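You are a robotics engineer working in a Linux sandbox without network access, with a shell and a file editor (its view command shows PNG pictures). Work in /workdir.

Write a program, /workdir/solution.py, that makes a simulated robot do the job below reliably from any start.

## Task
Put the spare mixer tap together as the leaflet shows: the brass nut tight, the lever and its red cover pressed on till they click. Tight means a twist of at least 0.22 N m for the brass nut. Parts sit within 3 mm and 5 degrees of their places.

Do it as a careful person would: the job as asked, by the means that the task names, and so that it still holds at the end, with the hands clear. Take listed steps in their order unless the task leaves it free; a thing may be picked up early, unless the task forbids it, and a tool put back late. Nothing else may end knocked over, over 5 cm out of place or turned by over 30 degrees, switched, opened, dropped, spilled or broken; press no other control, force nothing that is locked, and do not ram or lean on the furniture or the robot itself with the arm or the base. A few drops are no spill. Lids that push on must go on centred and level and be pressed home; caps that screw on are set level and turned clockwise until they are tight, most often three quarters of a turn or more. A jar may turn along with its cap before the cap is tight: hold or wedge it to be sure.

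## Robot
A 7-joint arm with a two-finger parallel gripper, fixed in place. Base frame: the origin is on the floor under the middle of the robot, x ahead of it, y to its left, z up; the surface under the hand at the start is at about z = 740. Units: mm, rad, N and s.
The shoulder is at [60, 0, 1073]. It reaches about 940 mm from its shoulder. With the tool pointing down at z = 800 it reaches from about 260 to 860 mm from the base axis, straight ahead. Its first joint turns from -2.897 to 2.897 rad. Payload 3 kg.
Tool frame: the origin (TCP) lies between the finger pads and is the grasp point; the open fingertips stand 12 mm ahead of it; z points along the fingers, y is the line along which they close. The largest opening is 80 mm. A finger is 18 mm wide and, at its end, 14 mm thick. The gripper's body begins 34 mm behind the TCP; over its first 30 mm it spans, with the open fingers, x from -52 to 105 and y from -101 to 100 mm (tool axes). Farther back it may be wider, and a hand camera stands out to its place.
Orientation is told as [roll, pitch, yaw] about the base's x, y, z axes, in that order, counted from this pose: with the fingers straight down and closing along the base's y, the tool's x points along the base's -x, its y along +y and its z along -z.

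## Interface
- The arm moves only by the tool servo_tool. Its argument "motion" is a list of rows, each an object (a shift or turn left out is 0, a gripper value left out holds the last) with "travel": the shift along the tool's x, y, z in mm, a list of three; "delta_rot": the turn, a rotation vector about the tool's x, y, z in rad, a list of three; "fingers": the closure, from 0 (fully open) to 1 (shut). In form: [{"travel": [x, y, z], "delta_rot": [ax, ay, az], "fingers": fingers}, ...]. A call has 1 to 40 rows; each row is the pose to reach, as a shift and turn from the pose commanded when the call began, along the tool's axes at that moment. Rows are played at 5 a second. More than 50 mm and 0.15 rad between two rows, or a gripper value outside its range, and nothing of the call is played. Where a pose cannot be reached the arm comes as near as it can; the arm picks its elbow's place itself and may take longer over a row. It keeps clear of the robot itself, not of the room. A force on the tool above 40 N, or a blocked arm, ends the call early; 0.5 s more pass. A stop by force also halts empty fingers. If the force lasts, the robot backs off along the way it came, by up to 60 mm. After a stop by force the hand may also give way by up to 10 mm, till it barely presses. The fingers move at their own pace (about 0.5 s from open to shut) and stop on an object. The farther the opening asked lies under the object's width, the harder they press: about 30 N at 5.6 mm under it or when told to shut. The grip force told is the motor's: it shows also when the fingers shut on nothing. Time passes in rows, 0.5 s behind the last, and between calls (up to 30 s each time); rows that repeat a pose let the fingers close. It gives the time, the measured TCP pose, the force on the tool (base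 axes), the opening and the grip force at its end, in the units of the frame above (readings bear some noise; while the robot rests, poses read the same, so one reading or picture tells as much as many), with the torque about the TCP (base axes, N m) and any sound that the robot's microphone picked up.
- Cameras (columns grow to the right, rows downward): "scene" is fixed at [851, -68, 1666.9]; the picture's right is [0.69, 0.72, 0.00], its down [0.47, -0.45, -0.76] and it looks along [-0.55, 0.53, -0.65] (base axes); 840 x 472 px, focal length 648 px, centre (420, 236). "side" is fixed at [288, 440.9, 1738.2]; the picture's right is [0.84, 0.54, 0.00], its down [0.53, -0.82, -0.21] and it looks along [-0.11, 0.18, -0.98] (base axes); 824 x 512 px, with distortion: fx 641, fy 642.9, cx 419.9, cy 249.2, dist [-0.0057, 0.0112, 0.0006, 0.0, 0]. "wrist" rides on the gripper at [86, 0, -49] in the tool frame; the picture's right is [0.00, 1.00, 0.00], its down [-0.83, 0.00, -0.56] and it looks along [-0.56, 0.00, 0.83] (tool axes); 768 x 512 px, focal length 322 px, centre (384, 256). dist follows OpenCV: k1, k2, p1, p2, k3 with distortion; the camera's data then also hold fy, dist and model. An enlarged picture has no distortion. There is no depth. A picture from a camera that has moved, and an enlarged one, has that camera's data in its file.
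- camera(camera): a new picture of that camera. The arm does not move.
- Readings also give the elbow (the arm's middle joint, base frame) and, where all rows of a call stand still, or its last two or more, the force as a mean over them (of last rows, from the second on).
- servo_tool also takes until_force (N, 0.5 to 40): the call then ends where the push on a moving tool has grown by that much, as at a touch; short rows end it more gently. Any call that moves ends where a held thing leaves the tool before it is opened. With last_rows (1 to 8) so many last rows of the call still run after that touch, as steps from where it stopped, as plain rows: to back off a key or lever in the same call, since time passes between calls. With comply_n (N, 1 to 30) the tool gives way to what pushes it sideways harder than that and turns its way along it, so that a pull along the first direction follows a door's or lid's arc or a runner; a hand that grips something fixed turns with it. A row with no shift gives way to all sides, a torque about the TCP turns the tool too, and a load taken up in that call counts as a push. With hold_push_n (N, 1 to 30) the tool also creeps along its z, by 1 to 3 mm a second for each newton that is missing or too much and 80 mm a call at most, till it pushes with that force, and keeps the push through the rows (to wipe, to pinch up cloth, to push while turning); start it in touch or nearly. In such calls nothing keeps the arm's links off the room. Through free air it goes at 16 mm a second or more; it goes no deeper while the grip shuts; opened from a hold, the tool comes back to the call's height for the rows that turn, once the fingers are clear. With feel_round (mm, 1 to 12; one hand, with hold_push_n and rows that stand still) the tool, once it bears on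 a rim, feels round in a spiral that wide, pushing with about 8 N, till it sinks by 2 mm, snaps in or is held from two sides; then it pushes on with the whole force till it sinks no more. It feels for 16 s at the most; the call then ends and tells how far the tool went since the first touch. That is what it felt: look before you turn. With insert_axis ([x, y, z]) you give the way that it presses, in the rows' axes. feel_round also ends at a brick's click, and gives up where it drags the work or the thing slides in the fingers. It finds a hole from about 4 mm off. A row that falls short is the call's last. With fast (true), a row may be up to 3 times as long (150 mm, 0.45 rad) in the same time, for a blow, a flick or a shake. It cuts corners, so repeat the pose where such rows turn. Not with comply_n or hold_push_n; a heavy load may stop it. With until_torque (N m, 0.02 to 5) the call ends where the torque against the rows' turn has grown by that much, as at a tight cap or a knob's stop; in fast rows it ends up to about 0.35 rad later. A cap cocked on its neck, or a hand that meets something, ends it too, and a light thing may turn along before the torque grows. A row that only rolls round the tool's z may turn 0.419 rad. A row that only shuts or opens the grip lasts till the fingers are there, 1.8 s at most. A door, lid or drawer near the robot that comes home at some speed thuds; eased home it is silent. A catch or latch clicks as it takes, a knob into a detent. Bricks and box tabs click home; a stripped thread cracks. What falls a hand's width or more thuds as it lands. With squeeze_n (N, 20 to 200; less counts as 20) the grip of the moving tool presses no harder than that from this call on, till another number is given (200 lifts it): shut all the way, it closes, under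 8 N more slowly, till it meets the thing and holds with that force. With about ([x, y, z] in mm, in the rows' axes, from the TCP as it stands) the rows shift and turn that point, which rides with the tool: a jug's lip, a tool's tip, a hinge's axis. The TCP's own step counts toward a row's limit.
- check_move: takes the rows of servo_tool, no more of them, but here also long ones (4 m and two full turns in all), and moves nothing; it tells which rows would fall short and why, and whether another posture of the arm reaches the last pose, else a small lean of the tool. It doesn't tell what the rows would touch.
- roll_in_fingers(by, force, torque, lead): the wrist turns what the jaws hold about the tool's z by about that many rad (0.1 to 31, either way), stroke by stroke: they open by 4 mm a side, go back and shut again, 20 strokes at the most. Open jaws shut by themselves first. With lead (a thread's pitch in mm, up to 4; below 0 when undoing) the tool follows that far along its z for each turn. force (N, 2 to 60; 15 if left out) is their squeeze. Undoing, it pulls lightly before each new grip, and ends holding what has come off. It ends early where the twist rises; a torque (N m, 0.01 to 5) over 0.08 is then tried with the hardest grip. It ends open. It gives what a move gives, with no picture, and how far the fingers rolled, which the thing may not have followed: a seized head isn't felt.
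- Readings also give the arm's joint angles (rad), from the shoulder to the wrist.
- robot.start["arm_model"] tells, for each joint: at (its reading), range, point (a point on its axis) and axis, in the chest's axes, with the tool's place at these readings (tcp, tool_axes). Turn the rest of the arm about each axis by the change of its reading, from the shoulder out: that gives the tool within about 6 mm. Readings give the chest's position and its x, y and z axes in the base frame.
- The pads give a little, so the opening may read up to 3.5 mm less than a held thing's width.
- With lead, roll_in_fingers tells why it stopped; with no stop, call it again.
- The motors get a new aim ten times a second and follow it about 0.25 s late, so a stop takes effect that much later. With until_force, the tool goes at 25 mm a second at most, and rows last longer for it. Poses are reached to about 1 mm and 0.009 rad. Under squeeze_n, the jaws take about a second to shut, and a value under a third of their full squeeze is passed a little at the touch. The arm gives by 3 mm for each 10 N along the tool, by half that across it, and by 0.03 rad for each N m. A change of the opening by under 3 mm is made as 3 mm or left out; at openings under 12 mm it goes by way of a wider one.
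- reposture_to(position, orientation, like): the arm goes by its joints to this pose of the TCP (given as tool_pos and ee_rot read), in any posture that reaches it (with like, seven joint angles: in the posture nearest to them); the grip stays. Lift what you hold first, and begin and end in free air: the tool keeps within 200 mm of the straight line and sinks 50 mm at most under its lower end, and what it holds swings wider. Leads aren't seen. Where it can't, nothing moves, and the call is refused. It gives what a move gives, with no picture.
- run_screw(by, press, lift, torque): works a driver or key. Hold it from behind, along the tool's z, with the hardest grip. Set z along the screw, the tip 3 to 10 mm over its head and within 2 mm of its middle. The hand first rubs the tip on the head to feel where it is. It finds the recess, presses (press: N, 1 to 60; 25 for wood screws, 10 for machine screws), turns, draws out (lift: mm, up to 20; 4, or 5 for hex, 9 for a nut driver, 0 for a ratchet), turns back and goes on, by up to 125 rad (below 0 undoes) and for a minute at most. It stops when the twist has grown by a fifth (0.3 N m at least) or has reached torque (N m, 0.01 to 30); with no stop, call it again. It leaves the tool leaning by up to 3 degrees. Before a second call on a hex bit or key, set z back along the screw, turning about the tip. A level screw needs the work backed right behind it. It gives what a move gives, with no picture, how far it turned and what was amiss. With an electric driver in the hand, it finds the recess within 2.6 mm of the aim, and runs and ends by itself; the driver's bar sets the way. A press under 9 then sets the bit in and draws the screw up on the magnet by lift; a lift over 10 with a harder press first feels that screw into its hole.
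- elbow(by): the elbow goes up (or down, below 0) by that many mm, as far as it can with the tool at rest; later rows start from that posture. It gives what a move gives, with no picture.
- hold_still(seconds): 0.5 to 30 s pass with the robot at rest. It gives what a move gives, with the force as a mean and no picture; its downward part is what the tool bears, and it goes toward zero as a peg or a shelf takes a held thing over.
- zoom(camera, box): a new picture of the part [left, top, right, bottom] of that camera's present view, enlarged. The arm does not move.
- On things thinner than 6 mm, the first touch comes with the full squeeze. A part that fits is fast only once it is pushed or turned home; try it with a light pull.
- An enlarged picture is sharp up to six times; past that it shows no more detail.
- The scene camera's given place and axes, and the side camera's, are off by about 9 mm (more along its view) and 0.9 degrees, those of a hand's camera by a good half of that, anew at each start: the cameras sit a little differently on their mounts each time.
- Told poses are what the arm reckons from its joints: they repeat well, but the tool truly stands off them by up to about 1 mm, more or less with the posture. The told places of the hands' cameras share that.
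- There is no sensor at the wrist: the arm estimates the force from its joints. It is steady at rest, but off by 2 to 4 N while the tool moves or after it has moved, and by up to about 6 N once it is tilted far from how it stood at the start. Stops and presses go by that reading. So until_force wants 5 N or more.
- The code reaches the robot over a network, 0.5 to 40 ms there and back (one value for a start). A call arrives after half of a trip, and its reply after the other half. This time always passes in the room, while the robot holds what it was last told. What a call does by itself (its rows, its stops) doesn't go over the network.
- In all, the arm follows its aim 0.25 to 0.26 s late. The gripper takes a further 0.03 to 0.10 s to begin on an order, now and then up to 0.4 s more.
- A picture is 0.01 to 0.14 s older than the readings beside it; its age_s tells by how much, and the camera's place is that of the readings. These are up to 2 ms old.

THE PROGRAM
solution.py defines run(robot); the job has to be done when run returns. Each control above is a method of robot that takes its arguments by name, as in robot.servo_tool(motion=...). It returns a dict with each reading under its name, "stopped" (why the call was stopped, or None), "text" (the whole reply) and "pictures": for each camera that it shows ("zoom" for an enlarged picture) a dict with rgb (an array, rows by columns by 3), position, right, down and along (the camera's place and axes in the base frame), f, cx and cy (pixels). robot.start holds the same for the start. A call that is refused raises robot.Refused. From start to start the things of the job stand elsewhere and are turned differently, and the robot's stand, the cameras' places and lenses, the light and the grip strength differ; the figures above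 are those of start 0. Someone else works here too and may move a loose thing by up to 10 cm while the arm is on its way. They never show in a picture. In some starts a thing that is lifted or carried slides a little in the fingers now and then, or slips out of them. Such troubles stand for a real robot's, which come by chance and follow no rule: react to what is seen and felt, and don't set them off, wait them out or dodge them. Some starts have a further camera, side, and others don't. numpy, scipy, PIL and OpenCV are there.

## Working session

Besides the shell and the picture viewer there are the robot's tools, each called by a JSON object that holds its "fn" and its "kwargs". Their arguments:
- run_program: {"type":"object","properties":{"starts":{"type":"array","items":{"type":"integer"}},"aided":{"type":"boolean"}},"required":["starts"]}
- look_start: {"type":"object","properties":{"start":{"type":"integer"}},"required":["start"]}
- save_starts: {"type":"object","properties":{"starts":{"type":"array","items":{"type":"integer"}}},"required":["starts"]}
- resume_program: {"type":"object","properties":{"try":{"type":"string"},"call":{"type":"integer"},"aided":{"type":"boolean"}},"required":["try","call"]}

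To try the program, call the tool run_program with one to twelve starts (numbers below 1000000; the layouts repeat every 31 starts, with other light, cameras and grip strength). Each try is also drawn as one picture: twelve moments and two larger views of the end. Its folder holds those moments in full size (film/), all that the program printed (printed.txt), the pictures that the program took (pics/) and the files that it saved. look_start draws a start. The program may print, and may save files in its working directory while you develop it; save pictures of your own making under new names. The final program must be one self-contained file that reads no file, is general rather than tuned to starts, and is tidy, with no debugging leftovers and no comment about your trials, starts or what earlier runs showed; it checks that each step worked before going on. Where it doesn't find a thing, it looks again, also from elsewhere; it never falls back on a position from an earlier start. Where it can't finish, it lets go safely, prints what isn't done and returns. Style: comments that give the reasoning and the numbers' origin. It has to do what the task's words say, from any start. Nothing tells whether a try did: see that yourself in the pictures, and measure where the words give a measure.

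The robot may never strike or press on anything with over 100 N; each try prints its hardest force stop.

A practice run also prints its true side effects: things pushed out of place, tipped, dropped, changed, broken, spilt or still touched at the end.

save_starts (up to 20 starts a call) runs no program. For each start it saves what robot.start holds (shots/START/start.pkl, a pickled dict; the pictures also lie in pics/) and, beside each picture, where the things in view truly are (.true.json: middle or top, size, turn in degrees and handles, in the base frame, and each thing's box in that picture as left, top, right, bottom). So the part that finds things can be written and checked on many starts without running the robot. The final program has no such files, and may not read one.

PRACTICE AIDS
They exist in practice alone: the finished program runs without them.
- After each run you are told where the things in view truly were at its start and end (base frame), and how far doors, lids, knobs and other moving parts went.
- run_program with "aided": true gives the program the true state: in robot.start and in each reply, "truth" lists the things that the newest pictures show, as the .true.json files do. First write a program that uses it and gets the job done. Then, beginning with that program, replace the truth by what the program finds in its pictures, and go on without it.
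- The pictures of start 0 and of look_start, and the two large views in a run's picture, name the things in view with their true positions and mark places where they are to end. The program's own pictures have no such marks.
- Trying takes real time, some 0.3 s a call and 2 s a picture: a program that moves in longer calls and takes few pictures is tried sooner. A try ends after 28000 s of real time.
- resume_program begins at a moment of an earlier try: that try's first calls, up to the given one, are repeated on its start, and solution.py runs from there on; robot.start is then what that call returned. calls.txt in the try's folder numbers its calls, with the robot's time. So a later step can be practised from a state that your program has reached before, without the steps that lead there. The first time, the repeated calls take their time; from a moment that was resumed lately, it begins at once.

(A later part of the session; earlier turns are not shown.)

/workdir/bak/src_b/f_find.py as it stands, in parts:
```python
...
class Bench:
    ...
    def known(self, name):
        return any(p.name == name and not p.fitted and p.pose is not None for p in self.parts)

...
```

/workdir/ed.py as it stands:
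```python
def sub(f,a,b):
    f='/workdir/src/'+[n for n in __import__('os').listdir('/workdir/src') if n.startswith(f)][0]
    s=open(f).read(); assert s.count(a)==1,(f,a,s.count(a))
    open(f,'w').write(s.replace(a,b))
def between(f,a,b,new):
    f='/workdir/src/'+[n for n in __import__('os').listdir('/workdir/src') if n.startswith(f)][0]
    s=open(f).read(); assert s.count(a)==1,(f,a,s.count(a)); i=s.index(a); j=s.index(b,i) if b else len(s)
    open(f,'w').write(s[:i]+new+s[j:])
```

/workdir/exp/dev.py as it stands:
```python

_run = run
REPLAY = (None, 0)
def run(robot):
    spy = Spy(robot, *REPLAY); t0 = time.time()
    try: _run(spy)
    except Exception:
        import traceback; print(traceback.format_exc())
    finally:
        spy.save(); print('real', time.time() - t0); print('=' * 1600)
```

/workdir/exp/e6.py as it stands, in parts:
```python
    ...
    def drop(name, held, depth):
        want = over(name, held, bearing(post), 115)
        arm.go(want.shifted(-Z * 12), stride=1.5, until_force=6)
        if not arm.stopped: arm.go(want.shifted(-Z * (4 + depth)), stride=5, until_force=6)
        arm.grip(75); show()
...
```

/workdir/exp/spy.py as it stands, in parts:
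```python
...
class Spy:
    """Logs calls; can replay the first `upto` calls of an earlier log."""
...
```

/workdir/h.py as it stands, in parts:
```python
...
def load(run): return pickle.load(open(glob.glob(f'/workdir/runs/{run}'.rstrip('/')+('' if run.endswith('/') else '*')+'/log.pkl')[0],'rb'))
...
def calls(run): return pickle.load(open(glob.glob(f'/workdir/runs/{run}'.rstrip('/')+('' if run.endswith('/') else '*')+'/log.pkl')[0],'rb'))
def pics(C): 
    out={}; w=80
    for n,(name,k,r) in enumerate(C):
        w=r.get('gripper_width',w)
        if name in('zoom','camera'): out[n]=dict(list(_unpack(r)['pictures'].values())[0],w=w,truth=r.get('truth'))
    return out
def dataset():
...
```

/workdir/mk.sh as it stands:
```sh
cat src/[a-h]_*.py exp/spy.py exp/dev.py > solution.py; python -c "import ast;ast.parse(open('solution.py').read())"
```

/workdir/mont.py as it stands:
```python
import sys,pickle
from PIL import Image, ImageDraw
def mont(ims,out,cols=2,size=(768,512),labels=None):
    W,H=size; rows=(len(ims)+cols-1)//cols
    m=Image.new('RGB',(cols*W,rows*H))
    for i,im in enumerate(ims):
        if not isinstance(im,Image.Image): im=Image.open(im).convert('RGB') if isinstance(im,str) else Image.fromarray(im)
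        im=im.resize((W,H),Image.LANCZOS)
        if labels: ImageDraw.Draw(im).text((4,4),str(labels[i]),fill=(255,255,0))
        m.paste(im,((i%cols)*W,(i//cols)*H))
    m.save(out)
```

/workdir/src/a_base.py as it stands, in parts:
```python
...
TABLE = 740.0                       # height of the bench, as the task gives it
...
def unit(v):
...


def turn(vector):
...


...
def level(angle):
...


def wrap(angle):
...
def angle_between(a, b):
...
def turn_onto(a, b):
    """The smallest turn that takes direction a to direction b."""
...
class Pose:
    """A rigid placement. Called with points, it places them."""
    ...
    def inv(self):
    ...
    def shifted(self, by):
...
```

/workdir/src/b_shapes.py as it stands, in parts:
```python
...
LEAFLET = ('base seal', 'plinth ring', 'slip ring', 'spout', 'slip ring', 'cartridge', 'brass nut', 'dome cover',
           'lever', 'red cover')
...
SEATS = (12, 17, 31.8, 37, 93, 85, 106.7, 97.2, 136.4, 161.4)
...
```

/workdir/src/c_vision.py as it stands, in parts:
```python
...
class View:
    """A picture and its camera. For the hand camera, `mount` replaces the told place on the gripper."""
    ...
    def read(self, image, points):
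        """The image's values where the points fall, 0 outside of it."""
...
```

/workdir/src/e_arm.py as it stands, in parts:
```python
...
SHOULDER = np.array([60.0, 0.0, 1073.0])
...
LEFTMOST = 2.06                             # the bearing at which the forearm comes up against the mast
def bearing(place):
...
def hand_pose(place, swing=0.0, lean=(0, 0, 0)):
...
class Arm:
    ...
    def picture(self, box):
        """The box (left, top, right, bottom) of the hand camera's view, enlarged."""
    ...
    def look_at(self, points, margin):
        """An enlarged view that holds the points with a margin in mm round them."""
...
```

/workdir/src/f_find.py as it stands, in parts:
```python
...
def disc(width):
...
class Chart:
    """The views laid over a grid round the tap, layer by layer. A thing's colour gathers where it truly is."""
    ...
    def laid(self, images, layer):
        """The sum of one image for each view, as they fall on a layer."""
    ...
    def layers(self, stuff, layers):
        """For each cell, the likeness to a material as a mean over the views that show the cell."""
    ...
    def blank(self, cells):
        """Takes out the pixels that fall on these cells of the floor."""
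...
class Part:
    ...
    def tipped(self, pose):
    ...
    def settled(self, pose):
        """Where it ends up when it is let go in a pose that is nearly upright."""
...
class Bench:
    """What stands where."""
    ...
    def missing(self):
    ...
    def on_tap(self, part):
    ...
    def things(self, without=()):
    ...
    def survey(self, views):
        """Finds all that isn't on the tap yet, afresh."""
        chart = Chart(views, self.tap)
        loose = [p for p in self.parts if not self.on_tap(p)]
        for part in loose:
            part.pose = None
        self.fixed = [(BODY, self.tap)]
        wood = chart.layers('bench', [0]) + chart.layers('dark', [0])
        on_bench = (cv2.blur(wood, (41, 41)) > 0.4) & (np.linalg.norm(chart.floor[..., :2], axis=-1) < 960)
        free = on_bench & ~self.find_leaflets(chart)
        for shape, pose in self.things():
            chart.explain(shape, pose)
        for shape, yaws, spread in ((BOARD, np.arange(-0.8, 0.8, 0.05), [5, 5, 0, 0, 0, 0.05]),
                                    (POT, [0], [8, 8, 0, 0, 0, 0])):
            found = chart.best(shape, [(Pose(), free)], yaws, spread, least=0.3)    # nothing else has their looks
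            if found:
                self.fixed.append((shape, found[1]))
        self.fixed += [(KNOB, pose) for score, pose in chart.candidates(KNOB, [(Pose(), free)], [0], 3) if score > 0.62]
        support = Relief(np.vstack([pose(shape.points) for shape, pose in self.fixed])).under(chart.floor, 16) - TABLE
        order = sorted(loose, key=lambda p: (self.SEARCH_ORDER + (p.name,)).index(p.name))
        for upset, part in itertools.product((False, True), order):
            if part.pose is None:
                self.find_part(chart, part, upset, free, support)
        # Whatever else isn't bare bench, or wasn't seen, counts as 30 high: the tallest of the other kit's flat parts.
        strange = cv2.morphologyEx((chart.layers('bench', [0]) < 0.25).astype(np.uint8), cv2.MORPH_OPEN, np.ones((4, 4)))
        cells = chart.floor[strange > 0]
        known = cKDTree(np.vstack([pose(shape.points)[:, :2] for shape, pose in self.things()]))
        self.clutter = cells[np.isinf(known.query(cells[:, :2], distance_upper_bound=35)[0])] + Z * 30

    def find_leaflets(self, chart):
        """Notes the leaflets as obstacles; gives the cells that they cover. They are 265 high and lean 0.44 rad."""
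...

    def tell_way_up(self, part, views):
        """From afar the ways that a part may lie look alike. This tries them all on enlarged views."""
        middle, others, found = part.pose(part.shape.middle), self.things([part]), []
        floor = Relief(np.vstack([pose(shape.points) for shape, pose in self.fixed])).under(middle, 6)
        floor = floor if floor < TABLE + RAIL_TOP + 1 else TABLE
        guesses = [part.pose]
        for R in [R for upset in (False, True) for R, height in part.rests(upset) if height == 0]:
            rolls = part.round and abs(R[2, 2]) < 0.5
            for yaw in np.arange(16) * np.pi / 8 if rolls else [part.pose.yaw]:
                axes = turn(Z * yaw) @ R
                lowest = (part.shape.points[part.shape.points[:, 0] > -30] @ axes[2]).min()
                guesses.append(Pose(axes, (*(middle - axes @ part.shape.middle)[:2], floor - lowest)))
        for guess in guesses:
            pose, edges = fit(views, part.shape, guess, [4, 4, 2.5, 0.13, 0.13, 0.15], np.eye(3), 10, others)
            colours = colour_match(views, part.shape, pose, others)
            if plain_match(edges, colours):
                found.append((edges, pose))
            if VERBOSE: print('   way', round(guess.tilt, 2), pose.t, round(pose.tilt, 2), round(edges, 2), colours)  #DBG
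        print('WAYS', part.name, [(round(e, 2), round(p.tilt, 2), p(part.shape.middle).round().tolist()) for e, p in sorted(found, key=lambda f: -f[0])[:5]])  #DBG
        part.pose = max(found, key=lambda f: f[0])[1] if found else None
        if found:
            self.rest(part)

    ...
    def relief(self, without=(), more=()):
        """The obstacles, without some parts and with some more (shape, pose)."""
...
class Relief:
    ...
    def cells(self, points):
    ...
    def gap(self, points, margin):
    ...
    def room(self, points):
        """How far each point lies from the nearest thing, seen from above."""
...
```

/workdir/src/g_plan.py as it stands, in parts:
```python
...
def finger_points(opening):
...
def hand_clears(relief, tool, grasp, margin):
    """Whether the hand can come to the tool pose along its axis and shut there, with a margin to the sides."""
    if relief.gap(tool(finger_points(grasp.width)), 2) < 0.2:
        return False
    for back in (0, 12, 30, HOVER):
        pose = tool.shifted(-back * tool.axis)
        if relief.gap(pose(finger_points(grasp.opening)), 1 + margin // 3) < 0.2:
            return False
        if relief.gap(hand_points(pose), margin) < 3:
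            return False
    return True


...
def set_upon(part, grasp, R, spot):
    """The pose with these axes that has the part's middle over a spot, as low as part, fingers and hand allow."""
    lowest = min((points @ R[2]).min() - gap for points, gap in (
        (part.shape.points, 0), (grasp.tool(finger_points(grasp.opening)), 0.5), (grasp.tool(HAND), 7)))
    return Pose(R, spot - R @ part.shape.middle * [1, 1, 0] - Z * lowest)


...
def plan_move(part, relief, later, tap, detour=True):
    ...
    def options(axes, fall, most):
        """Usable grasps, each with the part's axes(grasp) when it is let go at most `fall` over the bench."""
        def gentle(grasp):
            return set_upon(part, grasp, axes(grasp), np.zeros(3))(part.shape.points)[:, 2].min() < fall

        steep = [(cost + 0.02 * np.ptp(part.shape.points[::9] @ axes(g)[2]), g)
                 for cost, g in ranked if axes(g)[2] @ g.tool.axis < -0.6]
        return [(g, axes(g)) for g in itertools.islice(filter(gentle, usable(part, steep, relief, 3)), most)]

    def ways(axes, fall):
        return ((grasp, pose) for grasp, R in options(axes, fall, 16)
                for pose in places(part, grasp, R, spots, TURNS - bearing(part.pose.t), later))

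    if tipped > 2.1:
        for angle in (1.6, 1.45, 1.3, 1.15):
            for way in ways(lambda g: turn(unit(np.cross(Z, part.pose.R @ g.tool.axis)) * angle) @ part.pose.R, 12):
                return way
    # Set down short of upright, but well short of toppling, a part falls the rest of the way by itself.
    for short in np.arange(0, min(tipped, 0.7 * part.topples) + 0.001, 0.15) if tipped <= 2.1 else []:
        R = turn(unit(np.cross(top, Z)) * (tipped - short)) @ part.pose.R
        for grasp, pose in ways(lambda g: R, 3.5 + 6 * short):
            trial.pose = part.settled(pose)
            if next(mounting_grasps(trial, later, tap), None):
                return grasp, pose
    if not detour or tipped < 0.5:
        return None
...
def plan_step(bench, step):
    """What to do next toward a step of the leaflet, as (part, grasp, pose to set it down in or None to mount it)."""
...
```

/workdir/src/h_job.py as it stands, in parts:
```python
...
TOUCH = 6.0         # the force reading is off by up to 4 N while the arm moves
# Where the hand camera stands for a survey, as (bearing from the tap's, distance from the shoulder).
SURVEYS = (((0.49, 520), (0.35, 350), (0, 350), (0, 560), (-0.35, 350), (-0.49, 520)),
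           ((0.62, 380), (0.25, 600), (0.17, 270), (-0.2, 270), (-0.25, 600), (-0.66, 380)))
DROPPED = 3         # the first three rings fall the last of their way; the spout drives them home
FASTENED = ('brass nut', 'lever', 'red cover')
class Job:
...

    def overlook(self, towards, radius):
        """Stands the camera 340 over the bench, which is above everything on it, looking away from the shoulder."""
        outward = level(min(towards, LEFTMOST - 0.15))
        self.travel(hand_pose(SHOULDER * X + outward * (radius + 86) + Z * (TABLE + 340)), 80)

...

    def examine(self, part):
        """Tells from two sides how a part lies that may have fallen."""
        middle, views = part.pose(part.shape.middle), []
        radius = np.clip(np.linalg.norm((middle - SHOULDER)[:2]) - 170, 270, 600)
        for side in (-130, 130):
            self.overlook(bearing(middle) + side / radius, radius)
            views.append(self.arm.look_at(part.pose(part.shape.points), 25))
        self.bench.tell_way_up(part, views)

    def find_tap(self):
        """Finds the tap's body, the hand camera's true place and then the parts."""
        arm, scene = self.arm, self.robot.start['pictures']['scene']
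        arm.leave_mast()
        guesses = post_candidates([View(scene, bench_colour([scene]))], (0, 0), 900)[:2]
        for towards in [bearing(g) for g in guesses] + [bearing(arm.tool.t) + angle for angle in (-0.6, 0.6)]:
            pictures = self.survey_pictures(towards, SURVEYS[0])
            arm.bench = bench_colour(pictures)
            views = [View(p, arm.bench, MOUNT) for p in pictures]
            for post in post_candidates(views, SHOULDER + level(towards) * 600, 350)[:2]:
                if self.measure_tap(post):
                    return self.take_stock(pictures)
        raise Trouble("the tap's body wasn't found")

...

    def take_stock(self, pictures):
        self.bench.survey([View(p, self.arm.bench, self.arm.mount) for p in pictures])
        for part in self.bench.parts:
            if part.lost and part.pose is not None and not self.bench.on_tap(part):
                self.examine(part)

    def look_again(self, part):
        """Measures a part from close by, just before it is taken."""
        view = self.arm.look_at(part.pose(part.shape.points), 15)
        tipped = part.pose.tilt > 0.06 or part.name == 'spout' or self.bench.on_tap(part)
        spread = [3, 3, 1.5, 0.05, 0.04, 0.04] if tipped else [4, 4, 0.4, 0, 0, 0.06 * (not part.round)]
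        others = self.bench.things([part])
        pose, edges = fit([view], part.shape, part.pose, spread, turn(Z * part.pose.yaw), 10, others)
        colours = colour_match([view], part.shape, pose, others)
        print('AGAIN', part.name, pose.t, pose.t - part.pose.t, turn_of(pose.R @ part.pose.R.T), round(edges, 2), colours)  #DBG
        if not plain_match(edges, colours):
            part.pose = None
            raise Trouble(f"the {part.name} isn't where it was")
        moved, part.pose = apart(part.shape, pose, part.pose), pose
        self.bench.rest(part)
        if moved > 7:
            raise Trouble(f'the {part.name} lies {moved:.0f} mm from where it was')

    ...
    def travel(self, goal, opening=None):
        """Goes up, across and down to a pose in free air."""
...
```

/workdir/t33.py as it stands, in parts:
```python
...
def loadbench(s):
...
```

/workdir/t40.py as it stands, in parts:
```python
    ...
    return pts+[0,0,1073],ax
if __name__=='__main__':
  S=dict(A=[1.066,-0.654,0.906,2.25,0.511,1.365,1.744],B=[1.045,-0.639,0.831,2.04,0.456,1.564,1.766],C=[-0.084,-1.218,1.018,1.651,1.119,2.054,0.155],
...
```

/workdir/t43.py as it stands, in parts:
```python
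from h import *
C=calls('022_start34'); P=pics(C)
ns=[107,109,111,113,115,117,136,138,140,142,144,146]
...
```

View /workdir/pics/t43.png

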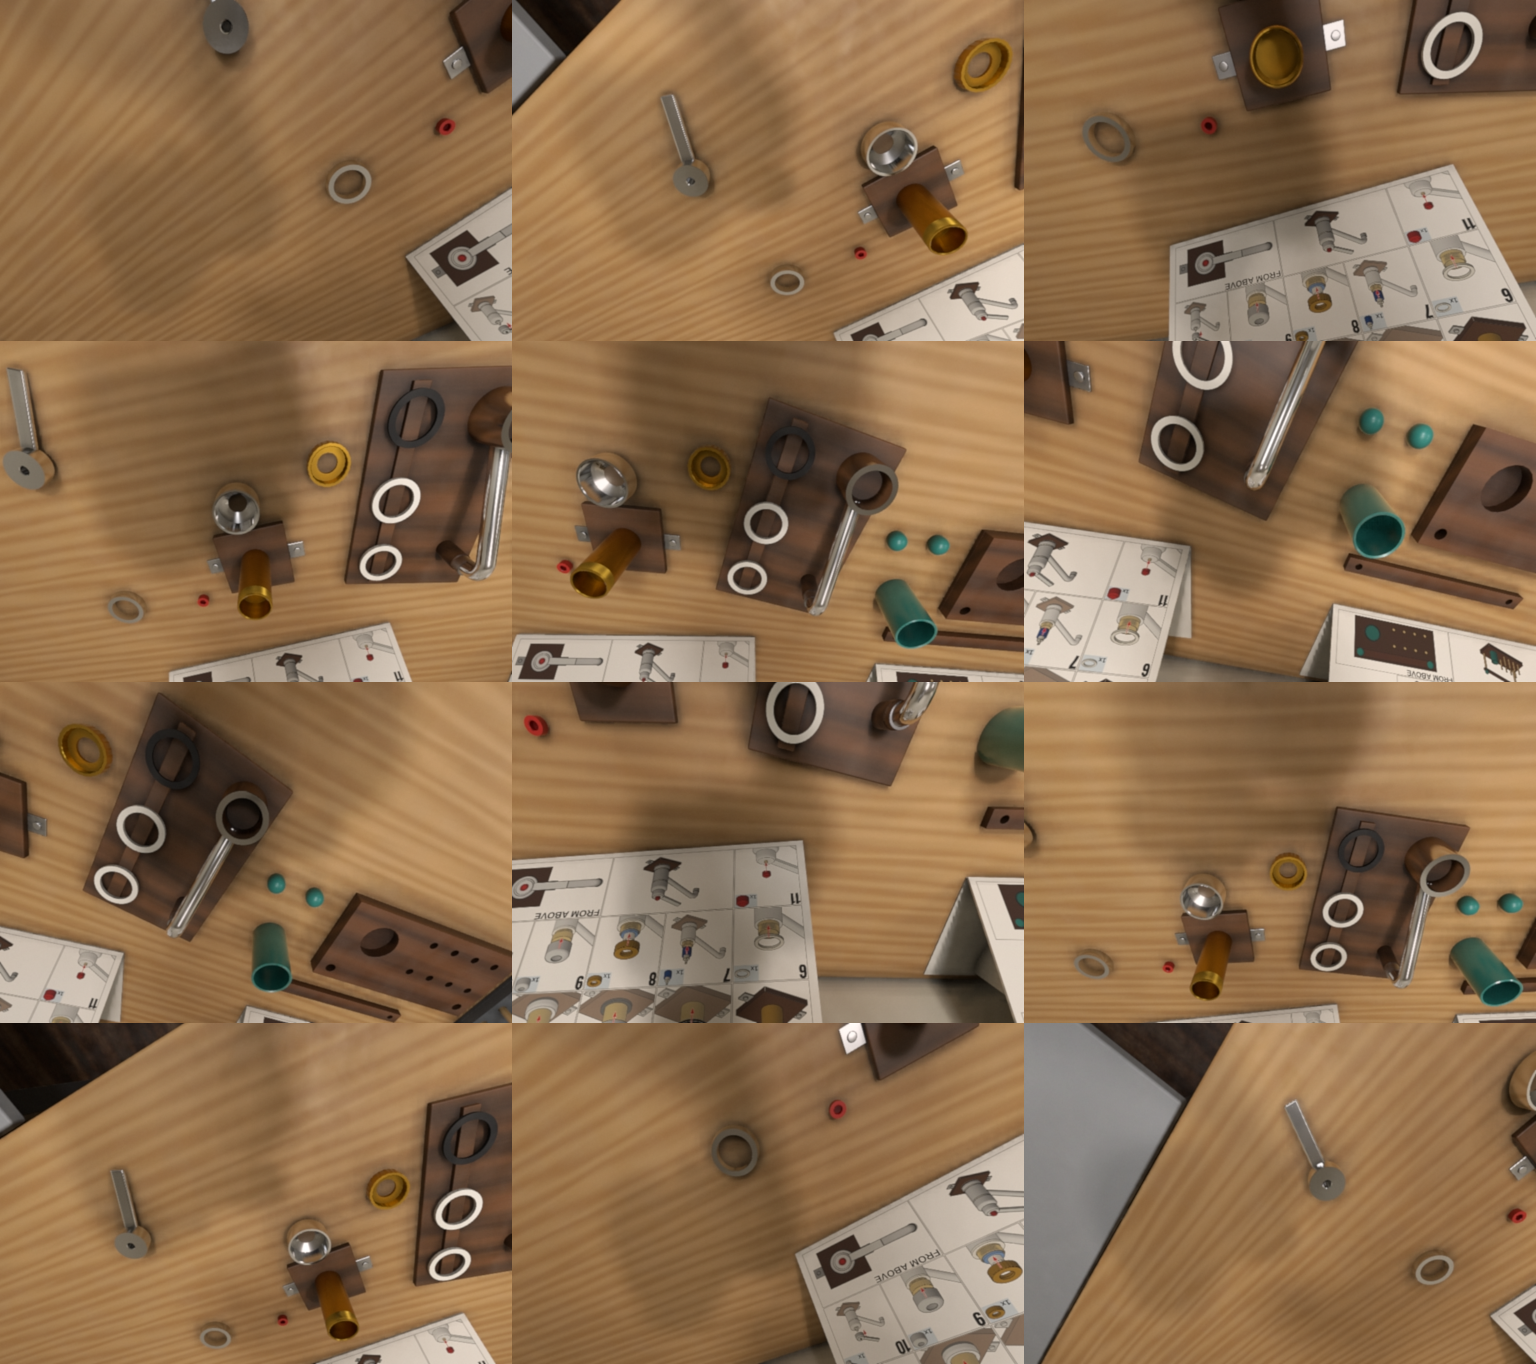

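```bash
cd /workdir; export OMP_NUM_THREADS=1; cp -r src bak/src_e; cat > /tmp/e.py <<'E'
import sys; sys.path.insert(0,'/workdir')
from ed import *
# survey keeps what a close look has told
sub('f','''        """Finds all that isn't on the tap yet, afresh."""
        chart = Chart(views, self.tap)
        loose = [p for p in self.parts if not self.on_tap(p)]
''','''        """Finds the loose parts afresh, but for those that were examined from close by. Gives the parts sought."""
        chart = Chart(views, self.tap)
        loose = [p for p in self.parts if p.pose is None or not (p.lost or self.on_tap(p))]
''')
sub('f','''        free = on_bench & ~self.find_leaflets(chart)
''','''        free = on_bench & ~self.find_leaflets(chart)
        # No part covers a disc of 75, so a grey patch that does is furniture beyond the bench's edge.
        grey, unseen = chart.layers('chrome', [0])[..., 0] > 0.4, chart.laid(chart.unexplained, 0) < 0.5
        slabs = cv2.morphologyEx((grey | unseen).astype(np.uint8), cv2.MORPH_OPEN, disc(75 / chart.STEP)) * grey
        chart.blank(cv2.dilate(slabs, disc(7)))
''')
sub('f','''        self.clutter = cells[np.isinf(known.query(cells[:, :2], distance_upper_bound=35)[0])] + Z * 30
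''','''        self.clutter = cells[np.isinf(known.query(cells[:, :2], distance_upper_bound=35)[0])] + Z * 30
        return loose
''')
between('h','    def take_stock(self','    def look_again','''    def take_stock(self, pictures):
        for part in self.bench.survey([View(p, self.arm.bench, self.arm.mount) for p in pictures]):
            if part.lost and part.pose is not None and not self.bench.on_tap(part):
                guess, part.pose = part.pose, None
                self.examine(part, guess)

''')
between('h','    def examine(self','    def find_tap','''    def examine(self, part, guess):
        """Tells from two sides how a part lies that may have fallen."""
        middle, views = guess(part.shape.middle), []
        radius = np.clip(np.linalg.norm((middle - SHOULDER)[:2]) - 170, 270, 600)
        for side in (-130, 130):
            self.overlook(bearing(middle) + side / radius, radius, -np.sign(side) * (radius == 270))
            views.append(self.arm.look_at(guess(part.shape.points), 25))
        self.bench.tell_way_up(part, guess, views)

''')
between('h','    def overlook(self','    def examine(self','''    def overlook(self, towards, radius, swing=0.0):
        """Stands the hand 340 over the bench, which is above everything on it. The camera is 86 before the TCP."""
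        outward = level(min(towards, LEFTMOST - 0.15))
        self.travel(hand_pose(SHOULDER * X + outward * (radius + 86) + Z * (TABLE + 340), swing), 80)

    def survey_pictures(self, towards, stands):
        pictures = []
        for angle, *stand in stands[::1 if wrap(bearing(self.arm.tool.t) - towards) > 0 else -1]:
            self.overlook(towards + angle, *stand)
            pictures.append(self.arm.picture((106, 0, 661, 370)))       # the box leaves out the fingers
        return pictures

''')
between('h','# Where the hand camera stands for a survey','DROPPED =','''# Where the hand camera stands for a survey: bearing from the tap's, distance from the shoulder and, to see the
# bench's near edge, a swing to the side.
SURVEYS = (((0.49, 520), (0.35, 350), (0, 350), (0, 560), (-0.35, 350), (-0.49, 520)),
           ((0.62, 380), (0.25, 600), (0.4, 270, -1.5), (0, 270), (-0.4, 270, 1.5), (-0.25, 600), (-0.66, 380)))
''')
sub('f','''    def tell_way_up(self, part, views):''','''    def tell_way_up(self, part, rough, views):''')
sub('f','''part.pose(part.shape.middle), self.things([part]), []''','''rough(part.shape.middle), self.things([part]), []''')
sub('f','''        guesses = [part.pose]''','''        guesses = [rough]''')
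sub('f','''if rolls else [part.pose.yaw]:''','''if rolls else [rough.yaw]:''')
# larger turn-over
sub('g','''axes(g)[2] @ g.tool.axis < -0.6]''','''axes(g)[2] @ g.tool.axis < -0.45]''')
between('g','    if tipped > 2.1:\n','    # Set down short of upright','''    # Let go at a tilt of over 1.8, a low part falls back. So the turn counts for more than a small drop.
    for fall, angle in itertools.product((12, 22, 32), (1.6, 1.48)) if tipped > 2.1 else []:
        for way in ways(lambda g: turn(unit(np.cross(Z, part.pose.R @ g.tool.axis)) * angle) @ part.pose.R, fall):
            return way
''')
sub('g','''    if relief.gap(tool(finger_points(grasp.width)), 2) < 0.2:
        return False
''','''    least = 0.2 + 2 * min(angle_between(tool.axis, -Z), 0.4)        # a leaning hand comes down less exactly
    if relief.gap(tool(finger_points(grasp.width)), 2) < least:
        return False
''')
sub('g','''1 + margin // 3) < 0.2:''','''1 + margin // 3) < least:''')
sub('g','''grasp.tool(finger_points(grasp.opening)), 0.5)''','''grasp.tool(finger_points(grasp.opening)), 1.1)''')
E
python /tmp/e.py; ls /tmp/bench*.pkl | wc -l; (python t41.py 1 2 3 7 > /tmp/a.txt &  python t41.py 2 4 10 14 > /tmp/b.txt; wait); cat /tmp/a.txt /tmp/b.txt | cut -c1-230
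```

```text
15
2 lever roll 3.1 r860 room22: [ w43 lean0.65>0.95 tilt1.54 h9] [ w43 lean0.41>0.73 tilt0.45 h4] ok 6s
2 lever roll 1.6 r858 room112: [ w43 lean0.26>0.26 tilt1.57 h0] [ w8 lean0.79>0.64 tilt0.15 h0] ok 5s
2 red cover roll 3.1 r831 room111: [ w18 lean0.39>1.09 tilt1.66 h28] [ w18 lean0.26>0.86 tilt0.45 h6] ok 4s
2 red cover roll 1.6 r780 room41: [ w18 lean0.00>0.00 tilt1.57 h0] [ w18 lean0.26>0.86 tilt0.45 h6] ok 3s
2 cartridge roll 1.6 r633 room50: [ w23 lean0.39>1.03 tilt0.15 h0] ok 1s
2 brass nut roll 3.1 r565 room48: [ w50 lean0.39>1.09 tilt1.66 h12] [ w50 lean0.39>0.88 tilt0.30 h4] ok 4s
2 brass nut roll 1.6 r448 room82: [ w50 lean0.41>0.88 tilt0.30 h4] ok 2s
2 dome cover roll 3.1 r774 room27: [ w57 lean0.52>1.08 tilt1.54 h8] [ w57 lean0.39>1.03 tilt0.15 h4] ok 2s
2 dome cover roll 1.6 r658 room116: [ w57 lean0.52>0.90 tilt0.15 h1] ok 2s
2 plinth ring roll 3.1 r758 room22: [ w58 lean0.00>0.00 tilt3.14 h0] [ w58 lean0.39>1.09 tilt1.66 h8] [ w58 lean0.39>0.88 tilt0.30 h5] ok 12s
2 plinth ring roll 1.6 r815 room52: [ w58 lean0.26>0.86 tilt0.45 h1] ok 1s
3 lever roll 3.1 r572 room102: [ w43 lean0.50>1.10 tilt1.52 h5] [ w43 lean0.41>0.73 tilt0.45 h4] ok 6s
3 lever roll 1.6 r630 room139: [ w43 lean0.41>0.73 tilt0.45 h3] ok 4s
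3 red cover roll 3.1 r625 room20: [ w18 lean0.39>1.09 tilt1.66 h28] [ w18 lean0.26>0.86 tilt0.45 h6] ok 5s
3 red cover roll 1.6 r571 room30: [ w18 lean0.26>0.86 tilt0.45 h6] ok 1s
3 cartridge roll 1.6 r455 room25: [ w23 lean0.00>0.00 tilt1.57 h0] [ w23 lean0.39>1.03 tilt0.15 h0] ok 3s
3 brass nut roll 3.1 r555 room17: [ w50 lean0.79>0.69 tilt1.66 h21] [ w50 lean0.39>0.88 tilt0.30 h4] ok 8s
3 brass nut roll 1.6 r675 room88: [ w50 lean0.13>0.99 tilt0.45 h6] ok 4s
3 dome cover roll 3.1 r564 room10: FAIL 11s
3 dome cover roll 1.6 r539 room13: FAIL 3s
3 plinth ring roll 3.1 r752 room62: [ w58 lean0.79>0.81 tilt1.54 h29] [ w58 lean0.52>0.90 tilt0.15 h4] ok 8s
3 plinth ring roll 1.6 r741 room56: [ w58 lean0.39>0.88 tilt0.30 h5] ok 3s
7 lever roll 3.1 r745 room45: [ w43 lean0.50>1.10 tilt1.52 h5] [ w43 lean0.41>0.73 tilt0.45 h4] ok 6s
7 lever roll 1.6 r757 room103: [ w43 lean0.41>0.73 tilt0.45 h6] ok 3s
7 red cover roll 3.1 r878 room17: [ w18 lean0.39>1.09 tilt1.66 h28] [ w18 lean0.26>0.86 tilt0.45 h6] ok 4s
7 red cover roll 1.6 r939 room136: FAIL 0s
7 cartridge roll 1.6 r726 room172: [ w23 lean0.26>1.01 tilt0.30 h0] ok 1s
7 brass nut roll 3.1 r753 room10: [ w50 lean0.39>1.09 tilt1.66 h12] [ w50 lean0.41>0.88 tilt0.30 h4] ok 3s
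7 brass nut roll 1.6 r805 room56: [ w50 lean0.70>0.49 tilt0.45 h0] ok 1s
7 dome cover roll 3.1 r744 room28: [ w57 lean0.52>1.08 tilt1.54 h8] [ w57 lean0.54>0.90 tilt0.15 h1] ok 2s
7 dome cover roll 1.6 r795 room54: [ w57 lean0.00>0.00 tilt1.57 h0] [ w57 lean0.52>0.90 tilt0.15 h1] ok 8s
7 plinth ring roll 3.1 r829 room80: [ w58 lean0.39>1.09 tilt1.66 h8] [ w58 lean0.29>0.86 tilt0.45 h2] ok 3s
7 plinth ring roll 1.6 r799 room118: [ w58 lean0.13>0.99 tilt0.45 h6] ok 1s
4 lever roll 3.1 r745 room154: [ w43 lean0.66>0.94 tilt1.55 h8] [ w43 lean0.41>0.73 tilt0.45 h4] ok 8s
4 lever roll 1.6 r819 room52: [ w43 lean0.37>0.74 tilt0.60 h5] ok 3s
4 red cover roll 3.1 r539 room148: [ w18 lean0.39>1.09 tilt1.66 h28] [ w18 lean0.26>0.86 tilt0.45 h6] ok 12s
4 red cover roll 1.6 r511 room114: [ w18 lean0.26>0.86 tilt0.45 h6] ok 1s
4 cartridge roll 1.6 r843 room45: [ w35 lean0.13>0.13 tilt1.57 h0] [ w23 lean0.79>0.79 tilt0.00 h3] ok 2s
4 brass nut roll 3.1 r832 room34: [ w50 lean0.00>0.00 tilt3.14 h0] [ w50 lean0.39>1.09 tilt1.66 h12] [ w50 lean0.39>0.88 tilt0.30 h4] ok 15s
4 brass nut roll 1.6 r680 room24: [ w50 lean0.39>0.88 tilt0.30 h4] ok 1s
4 dome cover roll 3.1 r545 room44: [ w57 lean0.39>1.09 tilt1.66 h8] [ w57 lean0.58>0.90 tilt0.15 h3] ok 4s
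4 dome cover roll 1.6 r571 room20: FAIL 2s
4 plinth ring roll 3.1 r841 room13: [ w58 lean0.39>1.09 tilt1.66 h8] [ w58 lean0.54>0.90 tilt0.15 h4] ok 2s
4 plinth ring roll 1.6 r790 room45: [ w58 lean0.67>0.47 tilt0.45 h0] ok 4s
10 lever roll 3.1 r540 room70: [ w43 lean0.50>1.10 tilt1.52 h0] [ w43 lean0.39>0.73 tilt0.45 h3] ok 5s
10 lever roll 1.6 r556 room98: [ w43 lean0.39>0.73 tilt0.45 h1] ok 2s
10 red cover roll 3.1 r859 room34: FAIL 2s
10 red cover roll 1.6 r834 room30: FAIL 0s
10 cartridge roll 1.6 r833 room38: [ w35 lean0.29>0.29 tilt1.57 h0] [ w35 lean0.39>1.03 tilt0.15 h4] ok 4s
10 brass nut roll 3.1 r887 room196: [ w50 lean0.39>1.09 tilt1.66 h12] [ w50 lean0.39>0.88 tilt0.30 h4] ok 4s
10 brass nut roll 1.6 r744 room154: [ w50 lean0.52>0.90 tilt0.15 h3] ok 3s
10 dome cover roll 3.1 r915 room48: FAIL 0s
10 dome cover roll 1.6 r927 room16: FAIL 2s
10 plinth ring roll 3.1 r753 room57: [ w58 lean0.39>1.09 tilt1.66 h8] [ w58 lean0.39>0.88 tilt0.30 h5] ok 4s
10 plinth ring roll 1.6 r765 room48: [ w58 lean0.52>0.90 tilt0.15 h4] ok 1s
14 lever roll 3.1 r878 room22: [ w43 lean0.58>1.02 tilt1.60 h12] [ w43 lean0.41>0.73 tilt0.45 h4] ok 4s
14 lever roll 1.6 r920 room38: [ w8 lean0.52>1.05 tilt0.00 h0] ok 1s
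14 red cover roll 3.1 r539 room33: [ w18 lean0.39>1.09 tilt1.66 h28] [ w18 lean0.26>0.86 tilt0.45 h6] ok 5s
14 red cover roll 1.6 r592 room156: [ w18 lean0.26>0.86 tilt0.45 h6] ok 1s
14 cartridge roll 1.6 r686 room51: [ w23 lean0.39>1.03 tilt0.15 h0] ok 1s
14 brass nut roll 3.1 r724 room149: [ w50 lean0.39>1.09 tilt1.66 h12] [ w50 lean0.39>0.88 tilt0.30 h4] ok 6s
14 brass nut roll 1.6 r805 room97: [ w50 lean0.37>0.60 tilt0.75 h8] ok 3s
14 dome cover roll 3.1 r756 room40: [ w57 lean0.52>1.08 tilt1.54 h8] [ w57 lean0.54>0.90 tilt0.15 h1] ok 3s
14 dome cover roll 1.6 r771 room36: [ w57 lean0.41>1.03 tilt0.15 h4] ok 1s
14 plinth ring roll 3.1 r816 room26: [ w58 lean0.39>1.09 tilt1.66 h8] [ w58 lean0.41>0.88 tilt0.30 h5] ok 3s
14 plinth ring roll 1.6 r692 room23: [ w58 lean0.39>0.58 tilt0.60 h7] ok 4s
```

```bash
cd /workdir; for d in runs/01[0-9]* runs/02*; do n=$(grep -c "left the tool\|leaves the tool\|has left" $d/printed.txt); [ $n -gt 0 ] && { echo "$d"; grep -B0 "left the tool\|leaves the tool\|has left" $d/printed.txt | cut -c1-110; grep "TROUBLE" $d/printed.txt | head -5; }; done; grep -h TROUBLE runs/01[35]*/printed.txt | sort | uniq -c
```

```text
runs/010_start3
  [89] t169.9 13 until_force=6.0 [556.6 -401.6 767.7] [0.0 -0.003 0.771] F[0.9 0.8 0.3] T[-0.02 0.01 -0.03] w0
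TROUBLE the slip ring slipped out of the fingers
runs/011_start0
  [211] t554.5 20  [231.5 613.5 922.9] [0.006 0.007 -1.218] F[2.3 -1.1 0.1] T[0.27 0.41 -0.04] w0.0/23.3 stopp
--
  [230] t588.0 19  [231.0 612.6 922.3] [-0.011 0.022 1.316] F[1.5 0.8 -1.4] T[0.02 0.35 -0.06] w0.0/23.1 stopp
--
  [282] t667.5 19  [232.4 608.9 920.7] [-0.01 0.012 1.302] F[1.6 -0.9 -1.3] T[0.22 0.42 -0.15] w0.0/21.7 stopp
--
  [298] t692.9 4  [230.8 617.6 921.4] [-0.005 0.009 1.313] F[4.7 -1.4 -0.6] T[0.2 0.64 0.0] w0.0/22.4 stopped 
--
  [327] t744.2 4  [231.0 617.4 922.0] [0.003 0.019 1.309] F[2.6 1.2 -1.6] T[0.07 0.46 -0.13] w0.0/23.3 stopped
--
  [341] t767.5 4  [230.8 617.7 922.5] [0.0 0.011 1.304] F[2.7 1.7 -0.5] T[-0.02 0.52 -0.02] w0.0/23.4 stopped 
--
  [388] t841.8 4  [231.0 618.0 922.2] [0.003 0.009 1.314] F[2.1 1.4 -1.4] T[0.06 0.41 -0.01] w0.0/23.4 stopped
--
  [402] t864.8 4  [231.2 617.8 918.9] [-0.002 0.007 1.311] F[1.9 0.4 -0.1] T[-0.02 0.45 -0.09] w0.0/23.5 stopp
--
  [457] t945.8 4  [231.0 618.7 921.9] [-0.007 0.01 1.309] F[1.3 0.7 -2.0] T[0.1 0.36 -0.09] w0.0/21.8 stopped 
TROUBLE the brass nut doesn't run down and get tight
TROUBLE the hand met something on its way
TROUBLE the hand met something on its way
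TROUBLE the hand met something on its way
TROUBLE the brass nut slipped in the fingers
runs/011_start1
  [218] t745.7 26  [181.1 617.0 922.6] [0.004 0.035 -0.948] F[-0.2 -0.5 -2.3] T[0.29 -0.15 -0.06] w0.0/22.6 st
TROUBLE the brass nut doesn't run down and get tight
runs/015_start41
  [36] t75.3 9 until_force=6.0 [255.1 676.0 868.1] [0.005 0.026 1.256] F[-0.9 0.7 0.4] T[0.22 -0.03 0.24] w0.0
TROUBLE the base seal slipped in the fingers
TROUBLE the red cover isn't where it was
runs/015_start42
  [164] t282.1 16  [492.5 270.5 838.6] [0.002 0.002 0.523] F[-0.1 1.1 -0.3] T[-0.01 0.07 0.12] w0.0/23.7 stopp
--
  [192] t331.5 7 until_force=20 [493.2 271.1 773.2] [0.007 -0.002 0.524] F[0.4 -0.6 -0.8] T[-0.07 0.19 -0.11] 
TROUBLE the brass nut slipped in the fingers
TROUBLE the brass nut slipped in the fingers
runs/015_start45
  [237] t487.0 30  [505.5 -406.9 871.0] [0.005 0.004 -0.784] F[-0.1 -0.3 -2.1] T[-0.01 -0.16 -0.08] w0.0/34.4 
TROUBLE the lever slipped in the fingers
runs/021_start46
  [30] t74.7 36  [797.4 155.4 950.0] [-0.267 0.328 2.569] F[0.2 2.5 1.5] T[-0.26 0.15 0.02] w0.0/22.3 stopped 
runs/022_start45
  [89] t215.8 24  [750.9 -0.9 911.8] [0.0 0.267 0.53] F[0.2 -1.3 1.0] T[0.19 0.08 0.07] w0.0/33.3 stopped in r
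TROUBLE the dome cover slipped in the fingers
      1 TROUBLE the base seal slipped in the fingers
      2 TROUBLE the brass nut slipped in the fingers
      1 TROUBLE the lever isn't where it was
      1 TROUBLE the lever slipped in the fingers
      1 TROUBLE the red cover isn't where it was
      1 TROUBLE the spout doesn't show in the fingers as it should
      2 TROUBLE the spout isn't where it was
```

```bash
cd /workdir; export OMP_NUM_THREADS=1; cat > t44.py <<'E'
__name__='x'; exec(open('t33.py').read())
# parts that land next to the tap's plate
rng=np.random.default_rng(int(sys.argv[1]))
for s in map(int,sys.argv[2:]):
  for name in ('lever','red cover','cartridge','brass nut','dome cover'):
    for roll in (0,np.pi/2,np.pi):
        if name=='cartridge' and roll>2: continue
        B=loadbench(s); step=LEAFLET.index(name)
        for k in range(step):
            p=B.parts[k]; p.fitted=True; p.pose=B.tap.shifted(Z*SEATS[k])
        p=B.parts[step]; rel=B.relief([p])
        for _ in range(300):
            spot=B.tap.t*[1,1,0]+level(rng.uniform(0,6.28))*rng.uniform(60,110)+Z*TABLE
            R=turn(Z*rng.uniform(0,6.28))@turn(Y*(-0.06 if roll>2 else -0.13)*(name=='lever' and roll>0))@turn(X*roll)
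            pose=Pose(R,spot-R@p.shape.middle*[1,1,0]-Z*(p.shape.points@R[2]).min())
            if rel.room(pose(p.shape.points)).min()>1: break
        p.pose=pose; out=f'{s} {name} roll {roll:.1f} at{B.tap.inv()(spot)[:2].round()} room{rel.room(pose(p.shape.points)).min():.0f}:'; t0=time.time()
        for k in range(6):
            try: q,g,pose=plan_step(B,step)
            except Stuck as e: out+=' FAIL'; break
            if pose is None: out+=' ok'; break
            out+=f' [{q.name if q is not p else ""} t{pose.tilt:.2f}]'
            if q.tipped(pose)<q.topples: q.pose=q.settled(pose)
            elif abs(q.tipped(pose)-q.tipped(q.pose))<.05: q.pose=pose
            else:
                a=unit(pose.axis*[1,1,0]); R=turn_onto(pose.axis,a)@pose.R
                if name=='lever': R=turn_onto(R[:,0],unit(R[:,0]*[1,1,0]))@R
                q.pose=Pose(R,(*pose.t[:2],TABLE-(q.shape.points@R[2]).min()))
        print(out,'%.0fs'%(time.time()-t0),flush=True)
E
(python t44.py 1 2 3 7 > /tmp/a.txt &  python t44.py 2 4 10 14 > /tmp/b.txt; wait); cat /tmp/a.txt /tmp/b.txt | grep -c ok;  cat /tmp/a.txt /tmp/b.txt | grep FAIL | cut -c1-230
```

```text
62
2 red cover roll 3.1 at[-61. -40.] room4: FAIL 4s
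2 dome cover roll 1.6 at[ 3. 98.] room18: FAIL 3s
3 red cover roll 1.6 at[17. 78.] room20: FAIL 1s
3 red cover roll 3.1 at[-74.  30.] room12: FAIL 4s
3 cartridge roll 0.0 at[-74. -29.] room2: FAIL 3s
3 brass nut roll 1.6 at[-96. -24.] room6: FAIL 3s
3 brass nut roll 3.1 at[-50.  96.] room22: FAIL 47s
7 lever roll 0.0 at[-44.  68.] room2: FAIL 2s
7 red cover roll 1.6 at[ 6. 83.] room24: FAIL 1s
7 cartridge roll 1.6 at[ 26. -91.] room24: FAIL 3s
7 brass nut roll 1.6 at[-71.  50.] room10: FAIL 1s
4 red cover roll 1.6 at[80.  8.] room20: FAIL 1s
4 red cover roll 3.1 at[-61.  33.] room2: FAIL 4s
4 brass nut roll 1.6 at[-102.  -30.] room8: FAIL 1s
10 lever roll 1.6 at[20. 70.] room8: FAIL 3s
10 red cover roll 1.6 at[45. 65.] room6: FAIL 0s
10 brass nut roll 0.0 at[-18.  83.] room8: FAIL 2s
10 brass nut roll 1.6 at[ 3. 83.] room10: FAIL 1s
10 brass nut roll 3.1 at[31. 78.] room4: FAIL 7s
14 red cover roll 0.0 at[-70. -48.] room12: FAIL 1s
14 red cover roll 1.6 at[-17. -70.] room10: FAIL 1s
14 red cover roll 3.1 at[-70.  73.] room10: FAIL 4s
```

```bash
cd /workdir; export OMP_NUM_THREADS=1; cat > t45.py <<'E'
from h import *
import io,contextlib
def replayed(run,upto):
    spy=Spy(None,run,upto); spy.quiet=True; job=Job(spy)
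    try:
        with contextlib.redirect_stdout(io.StringIO()): job.find_tap()
    except ReplayOver: pass
    return job
if __name__=='__main__':
    job=replayed('022_start34',40); print(job.bench.tap.t, job.bench.missing())
    P=pics(calls('022_start34'))
    for ns in ([107,109,111,113,115,117,136,138,140,142,144,146],):
        for p in job.bench.parts: p.pose=None
        t0=time.time(); job.bench.survey([View(P[n],job.arm.bench,job.arm.mount) for n in ns]); print(time.time()-t0)
E
python t45.py & cat > t46.py <<'E'
from h import *
import io,contextlib
for s,d in dataset().items():
    B=Bench(d['tap']); t0=time.time()
    with contextlib.redirect_stdout(io.StringIO()): B.survey(d['views'])
    o=pickle.load(open(f'/tmp/bench{s}.pkl','rb'))
    print(s,B.missing(),len(B.fixed),len(o['fixed']),[round(float(np.linalg.norm((p.pose.t-q[1])[:2])),0) for p,q in zip(B.parts,o['parts']) if p.pose is not None],round(time.time()-t0),flush=True)
E
python t46.py; wait
```

```text
0 [] 5 5 [0.0, 0.0, 0.0, 0.0, 0.0, 0.0, 0.0, 0.0, 4.0, 0.0] 20
1 [] 5 5 [0.0, 0.0, 0.0, 0.0, 0.0, 0.0, 0.0, 0.0, 0.0, 0.0] 19
2 [] 5 5 [0.0, 0.0, 0.0, 0.0, 0.0, 0.0, 0.0, 0.0, 0.0, 0.0] 14
[ 618.57 -130.31  740.21] []
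FOUND slip ring False (np.float64(1.11), array([566.19,  60.47, 761.23]), 0.0)
FOUND slip ring False (np.float64(1.14), array([654.14,  41.77, 761.16]), 0.0)
FOUND base seal False (np.float64(1.16), array([478.07,  78.76, 759.5 ]), 0.0)
FOUND dome cover False None
FOUND cartridge False None
FOUND spout False (np.float64(1.03), array([496.6 , 167.28, 752.27]), 0.01)
FOUND lever False None
FOUND plinth ring False (np.float64(1.17), array([ 659.68, -355.77,  739.74]), 0.0)
FOUND brass nut False (np.float64(0.87), array([507.58, -13.98, 740.56]), 0.0)
FOUND red cover False (np.float64(1.09), array([ 673.68, -228.98,  741.96]), 0.0)
FOUND dome cover True (np.float64(0.73), array([ 499.84, -118.01,  768.7 ]), 1.57)
FOUND cartridge True None
FOUND lever True (np.float64(1.21), array([ 428.86, -357.53,  769.72]), 3.08)
37.589383602142334
3 [] 5 5 [2.0, 0.0, 0.0, 0.0, 0.0, 0.0, 0.0, 0.0, 0.0, 0.0] 14
4 [] 5 5 [0.0, 0.0, 0.0, 0.0, 0.0, 0.0, 0.0, 0.0, 0.0, 0.0] 14
6 [] 5 5 [0.0, 0.0, 0.0, 0.0, 0.0, 0.0, 0.0, 0.0, 0.0, 0.0] 15
7 [] 5 5 [0.0, 0.0, 0.0, 0.0, 0.0, 0.0, 0.0, 0.0, 0.0, 0.0] 17
8 [] 5 5 [0.0, 0.0, 0.0, 0.0, 0.0, 0.0, 0.0, 0.0, 0.0, 0.0] 18
9 [] 5 5 [0.0, 0.0, 0.0, 0.0, 0.0, 0.0, 0.0, 0.0, 0.0, 1.0] 15
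10 [] 5 5 [0.0, 0.0, 0.0, 0.0, 0.0, 0.0, 0.0, 0.0, 0.0, 0.0] 16
11 [] 5 5 [0.0, 0.0, 0.0, 0.0, 0.0, 0.0, 0.0, 0.0, 0.0, 0.0] 12
12 [] 5 5 [0.0, 0.0, 0.0, 0.0, 0.0, 0.0, 0.0, 0.0, 0.0, 0.0] 12
13 [] 5 5 [0.0, 0.0, 0.0, 0.0, 0.0, 0.0, 0.0, 0.0, 0.0, 0.0] 16
14 [] 5 5 [0.0, 0.0, 0.0, 0.0, 0.0, 0.0, 0.0, 0.0, 1.0, 0.0] 17
15 [] 5 5 [0.0, 0.0, 0.0, 0.0, 0.0, 0.0, 0.0, 0.0, 0.0, 0.0] 11
```

```bash
cd /workdir; sh mk.sh
```

```text
(no output)
```

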